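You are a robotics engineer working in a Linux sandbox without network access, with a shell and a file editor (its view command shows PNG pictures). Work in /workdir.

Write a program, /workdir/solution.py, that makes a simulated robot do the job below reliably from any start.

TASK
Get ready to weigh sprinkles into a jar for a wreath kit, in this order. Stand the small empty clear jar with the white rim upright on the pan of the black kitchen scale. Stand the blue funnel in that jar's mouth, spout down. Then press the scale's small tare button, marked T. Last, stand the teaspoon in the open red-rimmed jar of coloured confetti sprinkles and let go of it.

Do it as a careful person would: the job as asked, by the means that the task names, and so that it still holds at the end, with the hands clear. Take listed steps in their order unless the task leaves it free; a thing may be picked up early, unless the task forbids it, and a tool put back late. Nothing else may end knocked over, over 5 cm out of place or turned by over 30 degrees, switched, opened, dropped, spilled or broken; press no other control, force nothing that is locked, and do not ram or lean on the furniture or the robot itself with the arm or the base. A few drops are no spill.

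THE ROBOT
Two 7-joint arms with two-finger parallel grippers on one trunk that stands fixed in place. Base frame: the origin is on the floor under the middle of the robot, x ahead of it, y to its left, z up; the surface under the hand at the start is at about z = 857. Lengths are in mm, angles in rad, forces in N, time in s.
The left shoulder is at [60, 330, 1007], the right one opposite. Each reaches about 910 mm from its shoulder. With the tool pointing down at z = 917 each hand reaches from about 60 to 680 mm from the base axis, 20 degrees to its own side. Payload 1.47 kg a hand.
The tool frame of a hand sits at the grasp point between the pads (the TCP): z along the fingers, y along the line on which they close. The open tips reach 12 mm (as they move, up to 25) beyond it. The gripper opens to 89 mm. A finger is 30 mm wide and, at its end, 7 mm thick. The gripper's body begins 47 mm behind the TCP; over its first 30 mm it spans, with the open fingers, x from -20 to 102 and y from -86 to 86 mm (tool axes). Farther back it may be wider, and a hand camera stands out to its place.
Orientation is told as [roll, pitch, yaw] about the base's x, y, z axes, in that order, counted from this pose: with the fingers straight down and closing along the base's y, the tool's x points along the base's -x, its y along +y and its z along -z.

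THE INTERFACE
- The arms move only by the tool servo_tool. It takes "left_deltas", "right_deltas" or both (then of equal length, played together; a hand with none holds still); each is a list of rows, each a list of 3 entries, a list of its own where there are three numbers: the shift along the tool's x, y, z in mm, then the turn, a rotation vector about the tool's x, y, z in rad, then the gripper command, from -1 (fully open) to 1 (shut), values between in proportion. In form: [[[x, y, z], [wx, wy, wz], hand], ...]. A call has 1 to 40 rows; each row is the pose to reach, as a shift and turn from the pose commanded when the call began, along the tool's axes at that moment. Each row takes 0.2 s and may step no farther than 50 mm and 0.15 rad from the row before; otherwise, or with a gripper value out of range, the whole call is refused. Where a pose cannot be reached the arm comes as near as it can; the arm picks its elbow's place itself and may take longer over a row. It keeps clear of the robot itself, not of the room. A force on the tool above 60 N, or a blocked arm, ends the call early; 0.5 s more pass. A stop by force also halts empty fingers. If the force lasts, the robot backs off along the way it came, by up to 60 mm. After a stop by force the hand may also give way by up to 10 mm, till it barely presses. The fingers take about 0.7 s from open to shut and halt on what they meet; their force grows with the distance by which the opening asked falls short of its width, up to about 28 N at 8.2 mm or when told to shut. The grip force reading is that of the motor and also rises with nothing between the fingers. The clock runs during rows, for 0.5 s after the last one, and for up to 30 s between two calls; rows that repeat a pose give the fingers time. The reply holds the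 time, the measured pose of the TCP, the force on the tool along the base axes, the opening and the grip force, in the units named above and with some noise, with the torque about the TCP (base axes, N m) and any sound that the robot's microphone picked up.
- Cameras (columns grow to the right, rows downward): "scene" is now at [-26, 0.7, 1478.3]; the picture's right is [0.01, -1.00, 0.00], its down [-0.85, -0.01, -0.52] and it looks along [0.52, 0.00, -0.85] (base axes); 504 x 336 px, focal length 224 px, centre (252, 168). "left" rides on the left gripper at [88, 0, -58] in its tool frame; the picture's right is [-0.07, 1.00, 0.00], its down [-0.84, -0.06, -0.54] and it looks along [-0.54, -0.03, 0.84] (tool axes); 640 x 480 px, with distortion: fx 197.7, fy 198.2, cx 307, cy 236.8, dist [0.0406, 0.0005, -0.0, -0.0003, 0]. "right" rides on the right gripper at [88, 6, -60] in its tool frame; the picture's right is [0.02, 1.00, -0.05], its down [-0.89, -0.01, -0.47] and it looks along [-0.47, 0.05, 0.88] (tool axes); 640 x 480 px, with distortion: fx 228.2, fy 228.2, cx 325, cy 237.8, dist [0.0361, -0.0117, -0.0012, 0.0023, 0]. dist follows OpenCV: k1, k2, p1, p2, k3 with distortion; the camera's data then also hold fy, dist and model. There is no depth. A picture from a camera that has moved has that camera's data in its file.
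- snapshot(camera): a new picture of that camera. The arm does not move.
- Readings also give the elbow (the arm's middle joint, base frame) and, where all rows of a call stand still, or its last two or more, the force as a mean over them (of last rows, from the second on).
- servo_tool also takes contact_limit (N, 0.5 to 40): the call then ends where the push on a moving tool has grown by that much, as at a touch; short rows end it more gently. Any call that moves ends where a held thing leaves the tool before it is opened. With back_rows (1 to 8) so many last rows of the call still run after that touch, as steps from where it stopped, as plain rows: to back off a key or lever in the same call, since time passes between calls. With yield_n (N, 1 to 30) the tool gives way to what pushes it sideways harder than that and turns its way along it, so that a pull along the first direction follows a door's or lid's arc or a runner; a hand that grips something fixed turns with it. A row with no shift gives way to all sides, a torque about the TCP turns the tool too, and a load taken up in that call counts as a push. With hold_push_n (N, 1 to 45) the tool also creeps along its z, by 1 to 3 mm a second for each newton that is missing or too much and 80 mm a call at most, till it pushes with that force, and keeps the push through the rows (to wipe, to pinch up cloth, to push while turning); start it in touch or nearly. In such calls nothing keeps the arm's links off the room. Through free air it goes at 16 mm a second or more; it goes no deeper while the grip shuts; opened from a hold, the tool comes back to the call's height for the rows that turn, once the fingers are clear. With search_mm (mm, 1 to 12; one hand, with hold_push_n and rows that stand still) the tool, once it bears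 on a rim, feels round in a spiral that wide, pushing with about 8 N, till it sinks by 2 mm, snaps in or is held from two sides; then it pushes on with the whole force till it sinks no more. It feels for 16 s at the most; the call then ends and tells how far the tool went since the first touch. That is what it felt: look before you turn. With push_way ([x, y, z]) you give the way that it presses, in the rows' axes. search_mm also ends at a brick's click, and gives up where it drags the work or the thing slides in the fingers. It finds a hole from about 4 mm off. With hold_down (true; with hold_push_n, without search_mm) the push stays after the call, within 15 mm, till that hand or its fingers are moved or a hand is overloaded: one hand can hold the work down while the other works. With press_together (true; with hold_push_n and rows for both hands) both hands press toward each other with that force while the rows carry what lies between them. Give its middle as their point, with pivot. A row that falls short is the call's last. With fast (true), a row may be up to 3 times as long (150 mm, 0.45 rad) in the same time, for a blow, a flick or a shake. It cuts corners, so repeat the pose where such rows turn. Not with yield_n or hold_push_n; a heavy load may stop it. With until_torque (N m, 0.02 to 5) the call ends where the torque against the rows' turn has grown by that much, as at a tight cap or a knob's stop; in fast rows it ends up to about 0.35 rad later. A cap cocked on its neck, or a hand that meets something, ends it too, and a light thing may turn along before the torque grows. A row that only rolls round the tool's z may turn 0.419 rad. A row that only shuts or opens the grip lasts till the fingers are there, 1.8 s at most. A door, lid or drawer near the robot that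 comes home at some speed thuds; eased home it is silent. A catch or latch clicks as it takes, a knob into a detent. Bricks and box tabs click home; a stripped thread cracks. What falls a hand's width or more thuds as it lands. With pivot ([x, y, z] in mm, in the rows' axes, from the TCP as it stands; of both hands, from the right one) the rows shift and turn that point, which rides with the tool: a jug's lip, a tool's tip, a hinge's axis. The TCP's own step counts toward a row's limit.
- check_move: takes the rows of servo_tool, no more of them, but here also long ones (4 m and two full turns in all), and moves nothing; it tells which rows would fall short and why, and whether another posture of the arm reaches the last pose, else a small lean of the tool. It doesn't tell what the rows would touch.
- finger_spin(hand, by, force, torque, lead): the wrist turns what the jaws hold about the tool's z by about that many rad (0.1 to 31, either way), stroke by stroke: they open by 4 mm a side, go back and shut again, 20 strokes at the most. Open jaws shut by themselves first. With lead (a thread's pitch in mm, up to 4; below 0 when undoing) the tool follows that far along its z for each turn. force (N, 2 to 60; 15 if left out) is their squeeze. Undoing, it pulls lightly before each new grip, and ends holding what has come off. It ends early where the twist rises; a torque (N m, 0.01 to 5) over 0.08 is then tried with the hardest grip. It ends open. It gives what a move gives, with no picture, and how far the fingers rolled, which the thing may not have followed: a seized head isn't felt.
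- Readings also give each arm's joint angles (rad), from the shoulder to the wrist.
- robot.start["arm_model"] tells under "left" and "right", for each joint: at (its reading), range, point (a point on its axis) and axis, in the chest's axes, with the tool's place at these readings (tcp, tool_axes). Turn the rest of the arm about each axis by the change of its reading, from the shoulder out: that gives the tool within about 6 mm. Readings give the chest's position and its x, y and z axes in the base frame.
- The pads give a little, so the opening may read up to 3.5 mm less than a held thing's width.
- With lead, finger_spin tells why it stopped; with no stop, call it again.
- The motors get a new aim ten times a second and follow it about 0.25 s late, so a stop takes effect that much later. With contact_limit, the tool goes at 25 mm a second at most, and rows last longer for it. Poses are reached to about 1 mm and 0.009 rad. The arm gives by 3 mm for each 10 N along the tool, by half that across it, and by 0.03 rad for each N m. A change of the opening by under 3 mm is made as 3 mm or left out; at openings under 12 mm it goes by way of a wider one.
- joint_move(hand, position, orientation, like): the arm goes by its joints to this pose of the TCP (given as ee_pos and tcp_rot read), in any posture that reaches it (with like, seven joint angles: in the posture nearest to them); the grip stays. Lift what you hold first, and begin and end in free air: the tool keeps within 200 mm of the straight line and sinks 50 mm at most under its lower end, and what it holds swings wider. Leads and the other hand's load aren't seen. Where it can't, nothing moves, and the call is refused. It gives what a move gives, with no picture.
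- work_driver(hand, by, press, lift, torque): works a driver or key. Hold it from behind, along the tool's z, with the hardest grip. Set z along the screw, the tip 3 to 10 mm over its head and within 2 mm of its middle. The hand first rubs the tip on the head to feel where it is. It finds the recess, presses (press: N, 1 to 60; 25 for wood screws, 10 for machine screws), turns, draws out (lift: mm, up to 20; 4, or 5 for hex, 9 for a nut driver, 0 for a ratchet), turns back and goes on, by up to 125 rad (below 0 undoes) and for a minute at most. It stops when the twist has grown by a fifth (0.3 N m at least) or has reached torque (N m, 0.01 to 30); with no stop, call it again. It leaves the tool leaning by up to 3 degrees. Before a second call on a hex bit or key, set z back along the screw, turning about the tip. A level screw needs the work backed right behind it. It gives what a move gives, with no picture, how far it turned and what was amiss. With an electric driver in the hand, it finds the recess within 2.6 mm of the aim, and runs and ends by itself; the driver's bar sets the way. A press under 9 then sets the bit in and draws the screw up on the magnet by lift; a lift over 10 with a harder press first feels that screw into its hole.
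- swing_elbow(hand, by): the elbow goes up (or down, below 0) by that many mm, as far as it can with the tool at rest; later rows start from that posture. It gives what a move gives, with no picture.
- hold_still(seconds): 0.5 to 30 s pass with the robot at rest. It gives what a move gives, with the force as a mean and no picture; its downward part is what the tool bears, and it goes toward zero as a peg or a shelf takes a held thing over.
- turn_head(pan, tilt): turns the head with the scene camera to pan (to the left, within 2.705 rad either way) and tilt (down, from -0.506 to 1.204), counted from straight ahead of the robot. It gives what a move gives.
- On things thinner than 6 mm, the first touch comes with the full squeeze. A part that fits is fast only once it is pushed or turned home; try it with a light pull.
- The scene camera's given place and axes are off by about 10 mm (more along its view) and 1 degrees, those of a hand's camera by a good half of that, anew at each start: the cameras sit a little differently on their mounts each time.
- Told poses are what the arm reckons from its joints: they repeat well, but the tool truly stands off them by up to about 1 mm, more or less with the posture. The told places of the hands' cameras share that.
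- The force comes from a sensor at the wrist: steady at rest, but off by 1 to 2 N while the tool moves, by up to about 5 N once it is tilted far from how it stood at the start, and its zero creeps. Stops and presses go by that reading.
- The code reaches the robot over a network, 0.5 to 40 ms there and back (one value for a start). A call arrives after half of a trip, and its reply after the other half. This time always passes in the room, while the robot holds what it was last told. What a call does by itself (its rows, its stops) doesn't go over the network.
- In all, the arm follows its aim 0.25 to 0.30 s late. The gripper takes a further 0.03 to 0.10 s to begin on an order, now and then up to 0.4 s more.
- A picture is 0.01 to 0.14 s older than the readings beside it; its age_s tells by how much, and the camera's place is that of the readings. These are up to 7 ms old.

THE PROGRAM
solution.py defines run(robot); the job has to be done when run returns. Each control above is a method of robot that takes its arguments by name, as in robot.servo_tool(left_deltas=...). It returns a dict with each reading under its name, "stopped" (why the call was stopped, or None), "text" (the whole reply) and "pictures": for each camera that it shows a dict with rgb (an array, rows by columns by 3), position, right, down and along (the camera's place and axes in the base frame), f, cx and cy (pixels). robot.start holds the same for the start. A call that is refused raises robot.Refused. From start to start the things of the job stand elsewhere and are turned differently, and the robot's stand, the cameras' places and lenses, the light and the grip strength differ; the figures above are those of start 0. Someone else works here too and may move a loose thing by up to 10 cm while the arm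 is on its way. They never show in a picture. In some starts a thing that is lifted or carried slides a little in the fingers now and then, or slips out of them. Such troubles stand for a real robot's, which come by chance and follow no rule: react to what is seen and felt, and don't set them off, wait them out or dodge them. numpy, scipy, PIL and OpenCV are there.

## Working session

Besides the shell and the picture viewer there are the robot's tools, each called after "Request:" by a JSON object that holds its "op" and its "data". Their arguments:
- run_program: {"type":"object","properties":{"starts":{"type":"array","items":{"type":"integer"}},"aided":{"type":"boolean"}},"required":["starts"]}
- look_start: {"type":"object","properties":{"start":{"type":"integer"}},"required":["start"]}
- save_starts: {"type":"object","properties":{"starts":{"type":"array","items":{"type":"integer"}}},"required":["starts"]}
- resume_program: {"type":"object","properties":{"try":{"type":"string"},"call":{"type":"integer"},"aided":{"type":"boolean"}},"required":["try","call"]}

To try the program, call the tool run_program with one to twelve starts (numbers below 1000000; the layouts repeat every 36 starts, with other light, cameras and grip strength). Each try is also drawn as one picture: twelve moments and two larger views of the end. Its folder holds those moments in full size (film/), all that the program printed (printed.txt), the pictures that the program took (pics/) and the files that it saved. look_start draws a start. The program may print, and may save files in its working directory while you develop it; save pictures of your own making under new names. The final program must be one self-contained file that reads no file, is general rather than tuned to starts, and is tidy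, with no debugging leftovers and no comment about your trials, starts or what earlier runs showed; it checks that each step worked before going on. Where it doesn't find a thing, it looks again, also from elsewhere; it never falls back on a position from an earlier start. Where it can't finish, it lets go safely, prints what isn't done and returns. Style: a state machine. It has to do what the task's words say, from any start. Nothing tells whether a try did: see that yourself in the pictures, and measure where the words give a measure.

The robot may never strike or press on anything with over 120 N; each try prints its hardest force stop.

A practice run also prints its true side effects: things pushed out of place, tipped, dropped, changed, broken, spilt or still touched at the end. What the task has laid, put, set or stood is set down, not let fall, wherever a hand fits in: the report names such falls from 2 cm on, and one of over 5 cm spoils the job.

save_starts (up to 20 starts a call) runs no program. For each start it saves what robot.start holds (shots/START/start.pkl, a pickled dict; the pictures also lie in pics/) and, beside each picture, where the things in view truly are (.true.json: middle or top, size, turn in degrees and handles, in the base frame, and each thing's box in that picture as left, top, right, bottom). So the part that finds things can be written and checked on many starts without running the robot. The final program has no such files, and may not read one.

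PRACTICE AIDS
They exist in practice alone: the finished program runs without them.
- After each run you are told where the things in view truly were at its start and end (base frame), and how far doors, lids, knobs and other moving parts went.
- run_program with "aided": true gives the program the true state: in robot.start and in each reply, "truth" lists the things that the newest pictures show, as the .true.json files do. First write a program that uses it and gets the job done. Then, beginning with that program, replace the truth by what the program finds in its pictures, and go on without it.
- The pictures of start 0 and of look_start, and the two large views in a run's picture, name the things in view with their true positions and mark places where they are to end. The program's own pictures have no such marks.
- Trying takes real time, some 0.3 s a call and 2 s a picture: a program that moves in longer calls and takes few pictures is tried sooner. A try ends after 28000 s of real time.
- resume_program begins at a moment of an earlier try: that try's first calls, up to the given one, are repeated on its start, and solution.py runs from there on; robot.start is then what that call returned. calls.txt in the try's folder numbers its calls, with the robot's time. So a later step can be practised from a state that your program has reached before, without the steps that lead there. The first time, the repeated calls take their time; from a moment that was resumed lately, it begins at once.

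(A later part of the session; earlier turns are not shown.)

```bash
cd /workdir; cat dev/p8_job.py
```

```text
# ---------------------------------------------------------------- the job

class State(enum.Enum):
    SURVEY = enum.auto()
    TAKE_JAR = enum.auto()
    PLACE_JAR = enum.auto()
    TAKE_FUNNEL = enum.auto()
    HAND_OVER = enum.auto()
    PLACE_FUNNEL = enum.auto()
    TARE = enum.auto()
    TAKE_SPOON = enum.auto()
    PLACE_SPOON = enum.auto()
    REVIEW = enum.auto()
    RECOVER = enum.auto()
    GIVE_UP = enum.auto()
    END = enum.auto()


# The steps in their order: the state that begins each, and its wording.
STEPS = {"jar": (State.TAKE_JAR, "stand the empty jar on the scale"),
         "funnel": (State.TAKE_FUNNEL, "stand the funnel in the jar"),
         "tare": (State.TARE, "press the tare button"),
         "spoon": (State.TAKE_SPOON, "stand the teaspoon in the sprinkles")}
MOST_SETBACKS, MOST_REPEATS = 16, 5
TARE_FORCES = (16, 27, 40)
SPOON_GRIPS = ((36, 0), (26, 0), (16, 0), (7, 0), (0, 0), (7, 180), (18, 180))  # lean, roll
JAR_SPOT = np.array([-8.0, 28.0, 0.0])  # on the pan, a little away from the button


def lowest_edge(axes):
    """The middle of the lowest edge of the shut finger tips, as an offset from the TCP."""
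    side = np.clip(-axes[2, :2] / 0.1, -1, 1)
    return axes @ [15 * side[0], 7 * side[1], 25]


def rim_pinches(funnel, offset=0.0):
    """The two tool poses that pinch the funnel's wall near its highest place, clear of the tab."""
    angle = wrap(bearing(funnel.R.T @ UP) + offset)
    outward = heading(np.copysign(max(abs(angle), 38 * DEG), angle))
    slope = FUNNEL_FLARE - 5 * DEG
    inward = np.cos(slope) * UP - np.sin(slope) * outward
    return [funnel @ Pose(54.5 * outward + 6 * UP, axes_from(inward, side * np.cross(UP, outward)))
            for side in (-1, 1)]


def spoon_routes(foot, grasp):
    """Ways for a spoon that is held like that: in sight of the jar, over it, just in, down."""
    stages = ((40, 0, JAR_HEIGHT + 30), (8, 0, JAR_HEIGHT + 20), (8, 1, 45), (18, 4, 5))
    return [[spoon_over(foot, azimuth, tilt * DEG, [aside, 0, height]) @ grasp.inverse()
             for tilt, aside, height in stages] for azimuth in np.arange(0, 360, 20) * DEG]


class Job:
    """Each state is a method that does and checks one step and returns the next state."""

    def __init__(self, robot):
        self.bench = Bench(robot)
        self.surveyed = False
        self.done = set()
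        self.presses = 0
        self.setbacks = []

    def run(self):
        state = State.SURVEY
        while state is not State.END:
            try:
                state = getattr(self, state.name.lower())()
            except (Setback, ValueError, cv2.error) as setback:
                state = self.after_setback(f"{state.name}: {setback}", State.RECOVER)

    def after_setback(self, what, state):
        """Goes on to the state, with more varied choices, unless too much has gone wrong."""
        print(what)
        self.bench.variety = min(0.25 * len(self.setbacks), 1.5)
        self.setbacks.append(what)
        hopeless = len(self.setbacks) > MOST_SETBACKS or self.setbacks.count(what) > MOST_REPEATS
        return State.GIVE_UP if hopeless else state

    def next_step(self):
        return next((STEPS[step][0] for step in STEPS if step not in self.done), State.REVIEW)

    def finish(self, step, confirmed):
        """Notes the step as done; unless a picture confirms that, it is reviewed first."""
        self.done.add(step)
        return self.next_step() if confirmed else State.REVIEW

    # ---- handling

    def holder(self):
        return next((arm for arm in self.bench.arms if arm.load), None)

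    @staticmethod
    def feel_way(arm, goal, what):
        if arm.slide(goal, step=5, contact_limit=5):
            raise Setback(f"the {arm.side} hand met something on its way to {what}")

    def seize(self, arm, name, widths, use):
        """Eases the fingers up to the thing, shuts them hard, and checks width and force."""
        arm.grip(widths[1], rows=4)
        arm.grip(0.0)
        if not widths[0] < arm.width < widths[1]:
            raise Setback(f"the fingers shut to {arm.width:.0f} mm, which is not the {name}")
        if arm.reading("finger_force") < 10:
            raise Setback(f"the grip on the {name} is weak")
        arm.load = Load(name, arm.pose.inverse() @ self.bench.things[name], widths, arm.pose, use)
        return use

    def let_go(self, arm):
        load, arm.load = arm.load, None
        self.bench.things[load.name] = arm.pose @ load.grasp
        return load.name

    def release(self, arm, opening, retreat):
        self.let_go(arm)
        arm.grip(opening, rows=7)
        arm.move(arm.pose.backed(retreat), step=8)

    def set_down(self, arm):
        """Lowers what is between the fingers until it rests, and opens them."""
        self.bench.lose(self.let_go(arm))
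        arm.command("hold_still", seconds=1.0)
        if arm.width > 2.5:
            arm.slide(Pose(at_height(arm.pose.p, self.bench.table + 15), arm.pose.R), step=2,
                      contact_limit=3)
            arm.grip(arm.width + 25, rows=7)

    def put_back(self, arm):
        """Sets the load down where it was taken, or else right under the hand."""
        with contextlib.suppress(Setback):
            self.bench.begin([Option(arm, [arm.load.taken_at.shifted(45 * UP)])])
        self.set_down(arm)
        self.bench.withdraw(arm)

    def clear_hands(self):
        """Gets rid of what has slipped, and takes the empty hands out of the way."""
        for arm in self.bench.arms:
            if arm.load and arm.load.slipped:
                self.set_down(arm)
        for arm in sorted(self.bench.arms, key=lambda each: -each.pose.p[2]):
            if not arm.load:
                self.bench.withdraw(arm)

    # ---- checks

    def jar_on_pan(self, view):
        bench = self.bench
        sureness, jar = bench.sight("jar", view, bench.things["scale"].p)
        if sureness >= 1:
            bench.things["jar"] = jar
        return sureness >= 1 and bench.on_pan(jar.p, JAR_RADIUS)

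    def funnel_in_jar(self, view):
        things = self.bench.things
        if "jar" not in things or not self.bench.on_pan(things["jar"].p):
            return False
        upright = Pose(things["jar"].p + (FUNNEL_LENGTH + 3) * UP, TOOL_DOWN)
        outline = Outline.around(view, upright)
        agreement, funnel = fit_funnel([outline], upright, (12.0, 0.25))
        if (agreement < 0.65 or angle_between(funnel.R[:, 2], -UP) > 35 * DEG
                or level_distance(funnel.p, upright.p) > 40 or abs(funnel.p[2] - upright.p[2]) > 28):
            return False
        things["funnel"] = with_tab(outline, funnel)
        return True

    def steps_seen_on_scale(self):
        """Which of jar, funnel and tare hold, by as many looks at the scale as that takes."""
        bench, holding, readings = self.bench, set(), []
        for view in bench.look_round(bench.pose_of("scale").apply(0.6 * DISPLAY), 380):
            if bench.update("scale", view) < np.inf:
                readings.append(display_reads_zero(view, bench.things["scale"]))
            if self.jar_on_pan(view):
                holding.add("jar")
            if self.funnel_in_jar(view):
                holding |= {"jar", "funnel"}
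            if "funnel" in holding and self.presses and True in readings:
                holding.add("tare")
            if readings and self.done <= holding | {"spoon"}:
                return holding
        if not readings:
            bench.lose("scale")
            raise Setback("the scale is not seen where it was")
        if "funnel" in holding and False not in readings:  # glare on the display: go by the click
            holding |= self.done & {"tare"}
        return holding

    def spoon_in_sprinkles(self, view):
        """Whether a handle is seen to cross the jar's red rim and to lean out over it."""
        rim_seen = self.bench.update("sprinkles", view) < np.inf
        foot = self.bench.things["sprinkles"].p
        return rim_seen * rim_gap(view, foot) + handle_score(view, foot) / 2 > 0.52

    def see_held_funnel(self, arm):
        view = arm.look()
        funnel = arm.pose @ arm.load.grasp
        agreement, funnel = fit_funnel([Outline.around(view, funnel)], funnel)
        if agreement < 0.65:
            raise Setback("the funnel is not seen in the hand")
        arm.load.grasp = arm.pose.inverse() @ funnel
        return view

    # ---- states

    def survey(self):
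        """Calibrates both hand cameras on the cutting mat and finds the things."""
        bench, views = self.bench, {}
        for arm in (bench.right, bench.left):
            side, views[arm] = np.sign(arm.chain.shoulder[1]), []
            for x, y, azimuth, lean, distance in (
                    (590, side * 150, -15, 28, 330), (560, 75, -80, 10, 300),
                    (580, 75, -25, 50, 290), (560, 75, 60, 5, 300),
                    (340, side * 20, -45, 15, 330), (330, side * 320, 0, 0, 360)):
                target = np.array([x, y + 40 * bench.variety * bench.dice.normal(), bench.table])
                pose = viewpoint(target, side * azimuth * DEG, lean * DEG, distance)
                bench.begin([Option(arm, [pose])])
                views[arm].append(arm.look())
        errors, level = calibrate([views[arm][:4] for arm in bench.arms], bench.table)
        bench.table = level - MAT_THICKNESS
        for arm, error in zip(bench.arms, errors):
            arm.mount_error, arm.cast = error, colour_cast(views[arm][:4], level)
        views = [view.corrected(arm.mount_error, arm.cast) for arm in views for view in views[arm]]
        bench.edge = table_edge(views, bench.table)
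        for name in ("scale", "jar", "funnel", "sprinkles", "spoon"):
            sightings = [(*bench.sight(name, view), view.camera.p) for view in views]
            ranked = [(sureness - level_distance(pose.p, camera) / 1000, pose)
                      for sureness, pose, camera in sightings if sureness >= 1]
            if ranked:
                bench.things[name] = max(ranked, key=lambda entry: entry[0])[1]
        self.surveyed = True
        return self.next_step()

    def take_jar(self):
        bench = self.bench
        spot = bench.pose_of("scale").apply(JAR_SPOT)

        def options(jar):
            found = []
            for arm, lean, skew in itertools.product(bench.arms, (15, 24, 32, 40, 48, 56),
                                                     (-60, -30, 0, 30, 60)):
                grip, put = (Pose(foot + 34 * UP, leaning_tool(
                    bearing(foot - arm.chain.shoulder) + angle * DEG, lean * DEG))
                    for foot, angle in ((jar.p, skew), (spot, 0)))
                route = [grip.backed(95), grip, grip.shifted(40 * UP), put.shifted(22 * UP), put]
                penalty = (abs(skew) / 100 + abs(lean - 32) / 30 + bench.cramped(grip, 80, "jar")
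                           + level_distance(arm.pose.p, jar.p) / 1000)
                found.append(Option(arm, route, penalty, 80))
            return found

        arm, route = bench.close_in("jar", options, "jar")
        self.feel_way(arm, route[1], "the jar")
        return self.seize(arm, "jar", (44, 56), State.PLACE_JAR)

    def place_jar(self):
        bench, arm = self.bench, self.holder()
        spot, foot = bench.pose_of("scale").apply(JAR_SPOT), (arm.pose @ arm.load.grasp).p
        height = max(foot[2], bench.carry_height(foot, spot, 60))
        lifted = arm.pose.shifted((height - foot[2]) * UP)
        options = []
        for skew in range(-60, 61, 20):
            yaw = bearing(spot - arm.chain.shoulder) + skew * DEG - bearing(lifted.R[:, 2])
            put = arm.pose.turned(turn(yaw * UP), foot).shifted(spot - foot)
            route = [arm.pose, lifted, put.shifted((height - spot[2]) * UP), put]
            options.append(Option(arm, route, abs(skew) / 100))
        _, lifted, hover, put = bench.choose(options, from_here=True).route
        arm.move(lifted, step=12)
        arm.move(hover, step=20)
        if STILL < bench.update("scale", arm.look()) < np.inf:
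            raise Setback("the scale is not where it was")
        if not arm.slide(put.shifted(-12 * UP), step=2, contact_limit=3):
            raise Setback("the jar did not come to rest on the pan")
        self.release(arm, 80, 100)
        view = arm.look()
        return self.finish("jar", bench.update("scale", view) < np.inf and self.jar_on_pan(view))

    def take_funnel(self):
        """Takes the funnel by its spout if it stands mouth down, by its rim if it lies."""
        bench = self.bench

        def stands(funnel):
            return angle_between(funnel.R[:, 2], UP) < 45 * DEG

        def by_spout(funnel):
            for arm, azimuth in itertools.product(bench.arms, np.arange(-180, 180, 20) * DEG):
                grip = Pose(funnel.apply([0, 0, 106]), leaning_tool(azimuth, 42 * DEG))
                away = bearing(arm.chain.shoulder - bench.other(arm).chain.shoulder)
                yield Option(arm, [grip.backed(80), grip, grip.shifted(50 * UP)],
                             0.2 * wrap(azimuth - away) ** 2 + 2 * (arm is bench.left))

        def by_rim(funnel):
            for arm, offset in itertools.product(bench.arms, (-50, -25, 0, 25, 50)):
                for pinch in rim_pinches(funnel, offset * DEG):
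                    yield Option(arm, [pinch.backed(70), pinch, pinch.shifted(60 * UP)],
                                 abs(offset) / 25, 45)

        arm, route = bench.close_in(
            "funnel", lambda funnel: by_spout(funnel) if stands(funnel) else by_rim(funnel), "funnel")
        arm.opening = min(arm.opening, 55)
        self.feel_way(arm, route[1], "the funnel")
        if stands(bench.things["funnel"]):
            return self.seize(arm, "funnel", (9, 24), State.HAND_OVER)
        return self.seize(arm, "funnel", (2.5, 16), State.PLACE_FUNNEL)

    def hand_over(self):
        """One hand offers the funnel mouth first, and the other takes it by the rim."""
        bench, giver = self.bench, self.holder()
        taker, grasp = bench.other(giver), giver.load.grasp
        away = bearing(giver.chain.shoulder - taker.chain.shoulder)
        middle = (giver.pose @ grasp).apply(FUNNEL_MIDDLE)
        offers, takes = [], []
        for x, y, skew in itertools.product((330, 390), (120, 190, 260, 330), (-20, 0, 20)):
            spot = np.array([x, 0, 0]) + y * heading(away)
            spot[2] = max(bench.table + 110, bench.carry_height(middle, spot, 90) + 70)
            axes = leaning_tool(away + skew * DEG, -56 * DEG)
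            offer = Pose(spot - axes @ grasp.apply(FUNNEL_MIDDLE), axes)
            lifted = giver.pose.shifted((spot[2] - middle[2]) * UP)
            offers.append(Option(giver, [giver.pose, lifted, offer, offer.backed(70)],
                                 level_distance(spot, middle) / 500 + spot[2] / 50, 50))
            pinch = max(rim_pinches(offer @ grasp), key=lambda pose: pose.R[0, 0])
            takes.append(Option(taker, [pinch.backed(70), pinch], opening=45))
        costs = bench.rate(offers, from_here=True) + bench.rate(takes)
        if not np.isfinite(costs).any():
            raise Setback("there is no room to hand the funnel over")
        offer, take = offers[np.argmin(costs)], takes[np.argmin(costs)]
        giver.move(offer.route[1], step=12)
        giver.move(offer.route[2], step=20, turn_step=0.09)
        bench.go_to(take)
        funnel = giver.pose @ grasp
        outlines = [Outline.around(arm.look(), funnel) for arm in (giver, taker)]
        agreement, funnel = fit_funnel(outlines, funnel)
        if agreement < 0.6:
            raise Setback("the funnel is not seen in the hand that offers it")
        funnel = bench.things["funnel"] = with_tab(outlines[0], funnel)
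        giver.load.grasp = giver.pose.inverse() @ funnel
        pinch = max(rim_pinches(funnel), key=lambda pose: pose.R[:, 0] @ taker.pose.R[:, 0])
        taker.move(pinch.backed(45))
        self.feel_way(taker, pinch, "the funnel's rim")
        state = self.seize(taker, "funnel", (2.5, 16), State.PLACE_FUNNEL)
        self.release(giver, 50, 70)
        bench.park(giver)
        return state

    def place_funnel(self):
        bench, arm = self.bench, self.holder()

        def upright(tip_height):
            funnel = arm.pose @ arm.load.grasp
            tip = funnel.apply(FUNNEL_TIP)
            return arm.pose.turned(swing(funnel.R[:, 2], -UP), tip).shifted(
                bench.things["jar"].p + tip_height * UP - tip)

        self.see_held_funnel(arm)
        foot, middle = bench.things["jar"].p, arm.load.grasp.apply(FUNNEL_MIDDLE)
        spot = arm.pose.apply(middle)
        options = []
        for skew, pull in itertools.product(range(-105, 106, 15), (0, 50, 100)):
            nearer = spot + pull * heading(bearing(arm.chain.shoulder - spot))
            lift = max(0, bench.carry_height(spot, nearer, 100) + 95 - spot[2])
            hover = upright(JAR_HEIGHT + 22)
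            yaw = bearing(foot - arm.chain.shoulder) + skew * DEG - bearing(hover.R[:, 2])
            hover = hover.turned(turn(yaw * UP), foot)
            righted = hover.shifted(at_height(nearer - hover.apply(middle), 0))
            route = [arm.pose, arm.pose.shifted(lift * UP), righted, hover, hover.shifted(-80 * UP)]
            options.append(Option(arm, route, (abs(skew) + pull / 2 + lift) / 100, 30))
        for pose in bench.choose(options, "jar", from_here=True).route[1:4]:
            arm.move(pose, step=20, turn_step=0.09)
        for _ in range(5):
            if not self.jar_on_pan(self.see_held_funnel(arm)):
                raise Setback("the jar is not seen on the pan under the funnel")
            tip = (arm.pose @ arm.load.grasp).apply(FUNNEL_TIP)
            if level_distance(tip, bench.things["jar"].p) < 4:
                break
            arm.move(upright(JAR_HEIGHT + 22), step=8, turn_step=0.04)
        if arm.slide(upright(JAR_HEIGHT - 18), step=3, contact_limit=3):
            raise Setback("the spout met the jar's rim")
        self.see_held_funnel(arm)
        arm.move(upright(JAR_HEIGHT - 22), step=3)
        arm.slide(upright(-4), step=2, contact_limit=3)
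        self.see_held_funnel(arm)
        if (arm.pose @ arm.load.grasp).apply(FUNNEL_TIP)[2] > foot[2] + 16:
            raise Setback("the spout did not go down into the jar")
        self.release(arm, 30, 70)
        return self.finish("funnel", self.funnel_in_jar(arm.look()))

    def tare(self):
        """Presses the button with shut fingers that lean clear of the funnel, harder each time."""
        bench = self.bench

        def options(scale):
            button, found = scale.apply(BUTTON), []
            inward = bearing(scale.apply(JAR_SPOT) - button)
            for arm, skew, lean, roll in itertools.product(
                    bench.arms, range(-120, 121, 30), (9, 18, 30, 42), (0, 90, 180, 270)):
                axes = leaning_tool(inward + skew * DEG, lean * DEG) @ turn(roll * DEG * UP)
                press = Pose(button - lowest_edge(axes), axes)
                headroom = min(press.apply(Chain.HAND[:, :3])[:, 2] - Chain.HAND[:, 3]) - button[2]
                hides_display = axes[:, 0] @ scale.R[:, 0] > 0.6
                found.append(Option(arm, [press.shifted(60 * UP), press],
                                    lean / 20 + max(0, 45 - headroom) / 10 + hides_display, 0.0))
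            return found

        arm, (hover, press) = bench.close_in("scale", options)
        force = TARE_FORCES[min(self.presses, len(TARE_FORCES) - 1)]
        arm.move(press.shifted(9 * UP), step=12)
        self.presses += 1
        arm.slide(press.shifted(-(6 + 1.2 * force) * UP), step=1, contact_limit=force)
        clicked = "click" in bench.link.readings["text"]
        arm.move(hover, step=12)
        zeroed = display_reads_zero(arm.look(), bench.things["scale"])
        if clicked or zeroed:
            return self.finish("tare", clicked and zeroed)
        if self.presses >= len(TARE_FORCES):
            raise Setback("the button does not click")
        return State.TARE

    def take_spoon(self):
        """Takes the handle with the fingers leaning towards the bowl, just over the table."""
        bench = self.bench
        foot = bench.pose_of("sprinkles").p

        def options(spoon):
            for arm, (lean, roll) in itertools.product(bench.arms, SPOON_GRIPS):
                axes = leaning_tool(bearing(spoon.R[:, 0]), lean * DEG) @ turn(roll * DEG * UP)
                grip = Pose(spoon.apply([-21, 0, 0]) - lowest_edge(axes), axes)
                later = [Option(arm, route, opening=35)
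                         for route in spoon_routes(foot, grip.inverse() @ spoon)[::2]]
                penalty = (abs(lean - 26) / 12 + bench.cramped(grip, 28, "spoon")
                           + bench.rate(later, "sprinkles", "spoon").min())
                yield Option(arm, [grip.shifted(80 * UP), grip], penalty, 40)

        arm, (_, grip) = bench.close_in("spoon", options)
        arm.opening = 28
        arm.move(grip.shifted(14 * UP), step=12)
        if not arm.slide(grip.shifted(-8 * UP), step=1, contact_limit=3):
            raise Setback("the fingers did not find the table beside the spoon")
        arm.move(arm.pose.shifted(1.5 * UP))
        return self.seize(arm, "spoon", (3, 14), State.PLACE_SPOON)

    def place_spoon(self):
        """Carries the spoon to the sprinkles, straight if the arm can, and lowers it into them."""
        bench, arm = self.bench, self.holder()

        def tip_height():
            return (arm.pose @ arm.load.grasp).apply(SPOON_TIP)[2] - bench.table

        def options(jar, *lead_in):
            return [Option(arm, [*lead_in, *route], turn_between(arm.pose, route[0]), 35)
                    for route in spoon_routes(jar.p, arm.load.grasp)]

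        arm.move(arm.pose.shifted(max(0, JAR_HEIGHT + 30 - tip_height()) * UP), step=12)
        straight = options(bench.pose_of("sprinkles"), arm.pose)
        costs = bench.rate(straight, from_here=True)
        if costs.min() < 6:
            bench.park(bench.other(arm))
            arm.move(straight[np.argmin(costs)].route[1], step=20)
        _, (_, hover, entered, down) = bench.close_in("sprinkles", options)
        arm.move(hover, turn_step=0.08)
        if arm.slide(entered, step=3, contact_limit=3):
            raise Setback("the spoon met the jar's rim")
        if STILL < bench.update("sprinkles", arm.look()) < np.inf:
            raise Setback("the jar of sprinkles is not where it was")
        arm.slide(down, step=1.5, contact_limit=2.5)
        if tip_height() > 24:
            raise Setback("the spoon did not go down into the sprinkles")
        self.release(arm, 30, 60)
        return self.finish("spoon", confirmed=False)

    def review(self):
        """Looks from several sides at what has been set up, and notes which steps hold."""
        bench, holding = self.bench, self.steps_seen_on_scale()
        if self.presses:
            views = bench.look_round(bench.pose_of("sprinkles").p + JAR_HEIGHT * UP, 225)
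            if any(map(self.spoon_in_sprinkles, views if "spoon" in self.done else [next(views)])):
                holding.add("spoon")
        undone, self.done = sorted(self.done - holding), holding
        for step in undone:
            bench.lose(step)
        if undone:
            return self.after_setback(f"REVIEW: to do again: {', '.join(undone)}", self.next_step())
        if holding != STEPS.keys():
            return self.next_step()
        for arm in bench.arms:
            bench.park(arm)
        return State.END

    def recover(self):
        """Goes on with what is still held, or puts it back and looks at how things stand."""
        self.clear_hands()
        arm = self.holder()
        if arm and arm.load.retries:
            arm.load.retries -= 1
            return arm.load.use
        if arm:
            self.put_back(arm)
        return State.REVIEW if self.surveyed else State.SURVEY

    def give_up(self):
        with contextlib.suppress(Setback):
            self.clear_hands()
        if self.holder():
            with contextlib.suppress(Setback):
                self.put_back(self.holder())
        for step, (_, wording) in STEPS.items():
            if step not in self.done:
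                print(f"Not done: {wording}.")
        return State.END


def run(robot):
    Job(robot).run()
```

```bash
cd /workdir; cat dev/p0_head.py dev/p1_base.py dev/p2_arm.py
```

```text
"""Sets up jar, funnel, tare and teaspoon for weighing sprinkles, as a state machine."""

import contextlib
import copy
import enum
import itertools
from dataclasses import dataclass

import cv2
import numpy as np
from scipy import ndimage, optimize, spatial
from scipy.spatial.transform import Rotation

UP = np.array([0.0, 0.0, 1.0])
TOOL_DOWN = np.diag([-1.0, 1.0, -1.0])
FULL_OPENING = 89.0
DEG = np.pi / 180
STILL = 10.0  # a thing that is seen within so many mm of its place has not been moved
MAT_GREY = 140.0  # pictures are balanced so that the cutting mat has this grey
TABLE_GREEN = (40, 46, 40)

# Shapes of the things in their own axes, in mm.
MAT_THICKNESS = 2.0
JAR_RADIUS, JAR_HEIGHT, RIM_HEIGHT = 26.0, 60.0, 47.5  # both jars; origin at the foot
SCALE_HALF, SCALE_HEIGHT = np.array([85.0, 110.0]), 18.0  # origin in the middle of the top
PAN, PAN_HALF = np.array([0.0, 18.0, 0.0]), np.array([73.0, 70.0])
DISPLAY, DISPLAY_HALF = np.array([0.0, -86.0, 0.0]), np.array([30.3, 12.3])
BUTTON = np.array([55.0, -86.0, 2.5])
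FUNNEL_RADIUS, FUNNEL_NECK, FUNNEL_LENGTH = 57.5, 70.0, 125.0  # z from the mouth to the spout
FUNNEL_FLARE = 36 * DEG
SPOON_PROFILE = ((-70, -45, 20, 30, 70), (1.5, 3.0, 13.0, 11.0, 7.0))  # height along x, bowl at +x
SPOON_TIP = np.array([70.0, 0.0, 7.0])


class Setback(Exception):
    """A step did not work out; the state machine looks again and retries."""


class NoWay(Setback):
    """No way was found for a move, so the arm did not make it."""


# ---------------------------------------------------------------- geometry

def unit(v):
    return v / np.linalg.norm(v, axis=-1, keepdims=True)


def heading(angle):
    return np.array([np.cos(angle), np.sin(angle), 0.0])


def bearing(v):
    return float(np.arctan2(v[1], v[0]))


def wrap(angle):
    return (angle + np.pi) % (2 * np.pi) - np.pi


def turn(rotation_vector):
    return Rotation.from_rotvec(rotation_vector).as_matrix()


def angle_between(a, b):
    return float(np.arccos(np.clip(unit(a) @ unit(b), -1, 1)))


def swing(a, b):
    """The smallest rotation that takes direction a to direction b."""
    normal = np.cross(a, b)
    return turn(normal / (np.linalg.norm(normal) + 1e-12) * angle_between(a, b))


def level_distance(a, b):
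    return float(np.hypot(a[0] - b[0], a[1] - b[1]))


def at_height(point, z):
    return np.array([point[0], point[1], z])


def axes_from(z, x_hint):
    """Axes as columns, with the given z and with x as near to the hint as can be."""
    z = unit(z)
    y = unit(np.cross(z, x_hint))
    return np.column_stack([np.cross(y, z), y, z])


def leaning_tool(azimuth, lean):
    """Tool axes with the fingers leaning towards the azimuth and the camera on that side."""
    return axes_from(np.sin(lean) * heading(azimuth) - np.cos(lean) * UP,
                     np.cos(lean) * heading(azimuth) + np.sin(lean) * UP)


@dataclass(frozen=True)
class Pose:
    p: np.ndarray
    R: np.ndarray

    def __matmul__(self, other):
        return Pose(self.p + self.R @ other.p, self.R @ other.R)

    def inverse(self):
        return Pose(-self.R.T @ self.p, self.R.T)

    def apply(self, points):
        return np.asarray(points, float) @ self.R.T + self.p

    def shifted(self, offset):
        return Pose(self.p + offset, self.R)

    def backed(self, distance):
        return self.shifted(-distance * self.R[:, 2])

    def turned(self, rotation, about):
        return Pose(about + rotation @ (self.p - about), rotation @ self.R)


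# ---------------------------------------------------------------- kinematics

class Chain:
    """Forward and inverse kinematics of one arm, for many postures at once."""

    # Spheres (x, y, z, radius) in the tool's axes that cover wrist, gripper and camera.
    HAND = np.array([[0, 0, -250, 55], [0, 0, -200, 50], [0, 0, -155, 50], [0, 17, -112, 38],
                     [0, -17, -112, 38], [0, 25, -68, 30], [0, -25, -68, 30], [-38, 0, -98, 30],
                     [55, 0, -105, 20], [88, 0, -76, 27]], float)

    def __init__(self, model, chest):
        self.at = np.array(model["at"])
        self.low, self.high = np.array(model["range"]).T
        self.points = chest.apply(model["point"])
        self.axes = unit(np.array(model["axis"])) @ chest.R.T
        self.tool = chest @ Pose(np.array(model["tcp"]), np.array(model["tool_axes"]).T)
        self.shoulder = self.points[0]

    def forward(self, q):
        """TCP positions, tool axes, joint points and joint axes for postures q (n by 7)."""
        rotation = np.broadcast_to(np.eye(3), (len(q), 3, 3))
        shift = np.zeros((len(q), 3))
        points, axes = [], []
        for point, axis, change in zip(self.points, self.axes, (q - self.at).T):
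            points.append(rotation @ point + shift)
            axes.append(rotation @ axis)
            rotation = rotation @ turn(change[:, None] * axis)
            shift = points[-1] - rotation @ point
        return (rotation @ self.tool.p + shift, rotation @ self.tool.R,
                np.stack(points, 1), np.stack(axes, 1))

    def solve(self, poses, seeds, steps=30):
        """Postures for the poses, each reached from its seed, and which of them are exact."""
        goal_p = np.array([pose.p for pose in poses])
        goal_R = np.array([pose.R for pose in poses])
        q = np.array(seeds, float)
        for _ in range(steps):
            p, R, points, axes = self.forward(q)
            twist = Rotation.from_matrix(goal_R @ R.transpose(0, 2, 1)).as_rotvec()
            error = np.concatenate([(goal_p - p) / 300, twist], 1)
            columns = np.concatenate([np.cross(axes, p[:, None] - points) / 300, axes], 2)
            normal = columns.transpose(0, 2, 1) @ columns + 1e-3 * np.eye(6)
            step = (columns @ np.linalg.solve(normal, error[..., None]))[..., 0]
            step /= np.maximum(1, np.abs(step).max(1, keepdims=True) / 0.4)
            q = np.clip(q + step, self.low + 0.03, self.high - 0.03)
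        return q, np.abs(error).max(1) < 3e-3

    def seeds(self, pose):
        """Elbow-up postures that face the pose, with the wrist turned in several ways."""
        facing = bearing(pose.backed(200).p - self.shoulder) * self.axes[0][2]
        return [[facing + swivel, -0.4, -swivel, 1.7, roll, 1.3, spin]
                for swivel, roll in ((0, 0), (0.7, 0), (-0.7, 0), (0, 1.4), (0, -1.4))
                for spin in (-2.0, 0.0, 2.0)]

    def spheres(self, q, opening=FULL_OPENING):
        """Centres (n by m by 3) and radii of spheres that cover the arm from elbow to knuckles."""
        p, R, points, _ = self.forward(q)
        knuckles = [[0, side * (28 + 0.38 * opening), -48 - 0.18 * opening, 24] for side in (-1, 1)]
        shape = np.vstack([self.HAND, knuckles])
        hand = p[:, None] + shape[:, :3] @ R.transpose(0, 2, 1)
        share = np.linspace(0, 1, 5)[None, :, None]
        forearm = points[:, 3:4] * (1 - share) + points[:, 4:5] * share
        return (np.concatenate([forearm, hand], 1),
                np.concatenate([[80, 80, 70, 65, 65], shape[:, 3]]))

    def strain(self, q):
        """How awkward the postures are: near the joints' ends, stretched out or elbow low."""
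        margin = np.minimum(q - self.low, self.high - q)
        _, _, points, _ = self.forward(q)
        reach = np.linalg.norm(points[:, 4] - self.shoulder, axis=1)
        elbow_height = points[:, 3, 2] - self.shoulder[2]
        return ((np.maximum(0, 1 - margin / 0.45) ** 2).sum(1) * 6
                + (np.maximum(0, reach - 600) / 30) ** 2
                + (np.maximum(0, 260 - reach) / 40) ** 2
                + (np.maximum(0, 120 - elbow_height) / 80) ** 2
                + 0.3 * q[:, 2] ** 2 + 0.1 * q[:, 4] ** 2)


def post_distance(points, posts):
    """How far each point is from the nearest of some upright cylinders."""
    distance = np.full(points.shape[:-1], np.inf)
    for centre, radius, top in posts:
        aside = np.linalg.norm(points[..., :2] - centre[:2], axis=-1) - radius
        above = points[..., 2] - top
        distance = np.minimum(distance, np.hypot(np.maximum(aside, 0), np.maximum(above, 0)))
    return distance


@dataclass
class Room:
    """What an arm keeps clear of: a floor, posts (centre, radius, top) and the other arm."""
    floor: float
    posts: list
    other_centres: np.ndarray
    other_radii: np.ndarray

    def clearance(self, centres, radii):
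        gap = np.minimum(centres[..., 2] - self.floor, post_distance(centres, self.posts)) - radii
        for centre, radius in zip(self.other_centres, self.other_radii):
            gap = np.minimum(gap, np.linalg.norm(centres - centre, axis=-1) - radius - radii)
        return gap.min(-1)


def between(a, b, share):
    twist = Rotation.from_matrix(a.R.T @ b.R).as_rotvec()
    return Pose(a.p + share * (b.p - a.p), a.R @ turn(share * twist))


def turn_between(a, b):
    return float(Rotation.from_matrix(a.R.T @ b.R).magnitude())


def rate_routes(chain, routes, opening, room, near, from_near):
    """Cost and first posture of each route, a list of poses joined by straight moves."""
    seeds = [[near] if from_near else [near, *chain.seeds(route[0])] for route in routes]
    each = len(seeds[0])
    first, exact = chain.solve([route[0] for route in routes for _ in range(each)],
                               np.concatenate(seeds))
    detour = 0.02 * ((first - near) ** 2).sum(1) + np.minimum(np.abs(first - near).max(1), 0.6)
    rank = (chain.strain(first) + detour + 1e3 * ~exact).reshape(-1, each)
    kept = min(each, 5)
    chosen = (np.argsort(rank)[:, :2 * kept:2] + each * np.arange(len(routes))[:, None]).ravel()
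    first, cost = first[chosen], np.where(exact[chosen], 0, np.inf)
    q = first
    stops = [(0, 0, 0)] + [(k, k + 1, share) for k in range(len(routes[0]) - 1)
                           for share in (0.25, 0.5, 0.75, 1)]
    for a, b, share in stops:
        poses = [between(route[a], route[b], share) for route in routes]
        q, exact = chain.solve([pose for pose in poses for _ in range(kept)], q, 7)
        gap = room.clearance(*chain.spheres(q, opening))
        crowding = (np.maximum(0, 25 - gap) / 12) ** 2
        cost = np.maximum(cost, np.where(exact & (gap > 0), chain.strain(q) + crowding, np.inf))
    cost = (cost + detour[chosen]).reshape(-1, kept)
    best = cost.argmin(1)
    return cost.min(1), first.reshape(-1, kept, 7)[np.arange(len(routes)), best]


# ---------------------------------------------------------------- the robot

class Link:
    """Calls the robot and keeps its newest readings."""

    def __init__(self, robot):
        self.robot = robot
        self.readings = dict(robot.start)

    def call(self, control, **arguments):
        try:
            reply = getattr(self.robot, control)(**arguments)
        except self.robot.Refused as refusal:
            raise NoWay(f"{control} was refused: {refusal}") from refusal
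        self.readings.update(reply)
        return reply


@dataclass
class Load:
    """A held thing."""
    name: str
    grasp: Pose  # the thing in the tool's axes
    widths: tuple  # least and greatest opening of fingers that hold it properly
    taken_at: Pose
    use: enum.Enum  # the state that goes on with it
    retries: int = 3
    slipped: bool = False


class Arm:
    """One arm with its gripper and its camera."""

    def __init__(self, link, side):
        self.link, self.side = link, side
        start = link.readings
        chest = Pose(np.array(start["chest position"]), np.array(start["chest axes"]).T)
        self.chain = Chain(start["arm_model"][side], chest)
        self.opening = FULL_OPENING
        self.mount_error = np.zeros(6)
        self.cast = np.ones(3)
        self.load = None

    def reading(self, name):
        return np.array(self.link.readings[f"{self.side}_{name}"], float)

    @property
    def pose(self):
        rotation = Rotation.from_euler("xyz", self.reading("tcp_rot")).as_matrix()
        return Pose(self.reading("ee_pos"), rotation @ TOOL_DOWN)

    @property
    def posture(self):
        return self.reading("joint angles")

    @property
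    def width(self):
        return float(self.reading("grip_width"))

    def command(self, control, **arguments):
        """Runs a control and checks the load; returns why the control was stopped, if it was."""
        stopped, load = self.link.call(control, **arguments)["stopped"], self.load
        if load and ("left the tool" in str(stopped)
                     or not load.widths[0] < self.width < load.widths[1]):
            load.slipped = True
            raise Setback(f"the {load.name} slipped from the {self.side} hand")
        return stopped

    def look(self):
        self.command("hold_still", seconds=0.5)
        picture = self.link.call("snapshot", camera=self.side)["pictures"][self.side]
        return View(picture, self.mount_error, self.pose, self.width, self.cast)

    def servo(self, steps, **options):
        """Plays rows given as (shift, turn, opening); returns why they were stopped, if so."""
        rows = [[[float(v) for v in shift], [float(v) for v in twist],
                 float(np.clip(1 - 2 * opening / FULL_OPENING, -1, 1))]
                for shift, twist, opening in steps]
        return self.command("servo_tool", **{f"{self.side}_deltas": rows}, **options)

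    def slide(self, goal, step=30.0, turn_step=0.11, **options):
        """Moves straight to the goal; returns why it stopped short, if it did."""
        change = self.pose.inverse() @ goal
        twist = Rotation.from_matrix(change.R).as_rotvec()
        count = max(np.linalg.norm(change.p) / step, np.linalg.norm(twist) / turn_step)
        shares = np.linspace(0, 1, min(int(count) + 2, 40))[1:]
        return self.servo([(s * change.p, s * twist, self.opening) for s in [*shares, 1]],
                          **options)

    def move(self, goal, **options):
        stopped = self.slide(goal, **options)
        if stopped or np.linalg.norm(self.pose.p - goal.p) > 8:
            raise Setback(f"the {self.side} hand fell short of its goal ({stopped})")

    def grip(self, opening, rows=1):
        """Drives the fingers to an opening, the more slowly the more rows it takes."""
        still = np.zeros(3)
        openings = np.linspace(self.width, opening, rows + 1)[1:]
        self.opening = opening
        self.servo([(still, still, value) for value in [*openings, opening]])

    def swing_to(self, goal, posture):
        """Goes to the goal by the joints."""
        angles = Rotation.from_matrix(goal.R @ TOOL_DOWN).as_euler("xyz")
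        stopped = self.command("joint_move", hand=self.side, position=goal.p.tolist(),
                               orientation=angles.tolist(), like=posture.tolist())
        if stopped:
            raise Setback(f"the {self.side} arm was stopped on its way ({stopped})")
```

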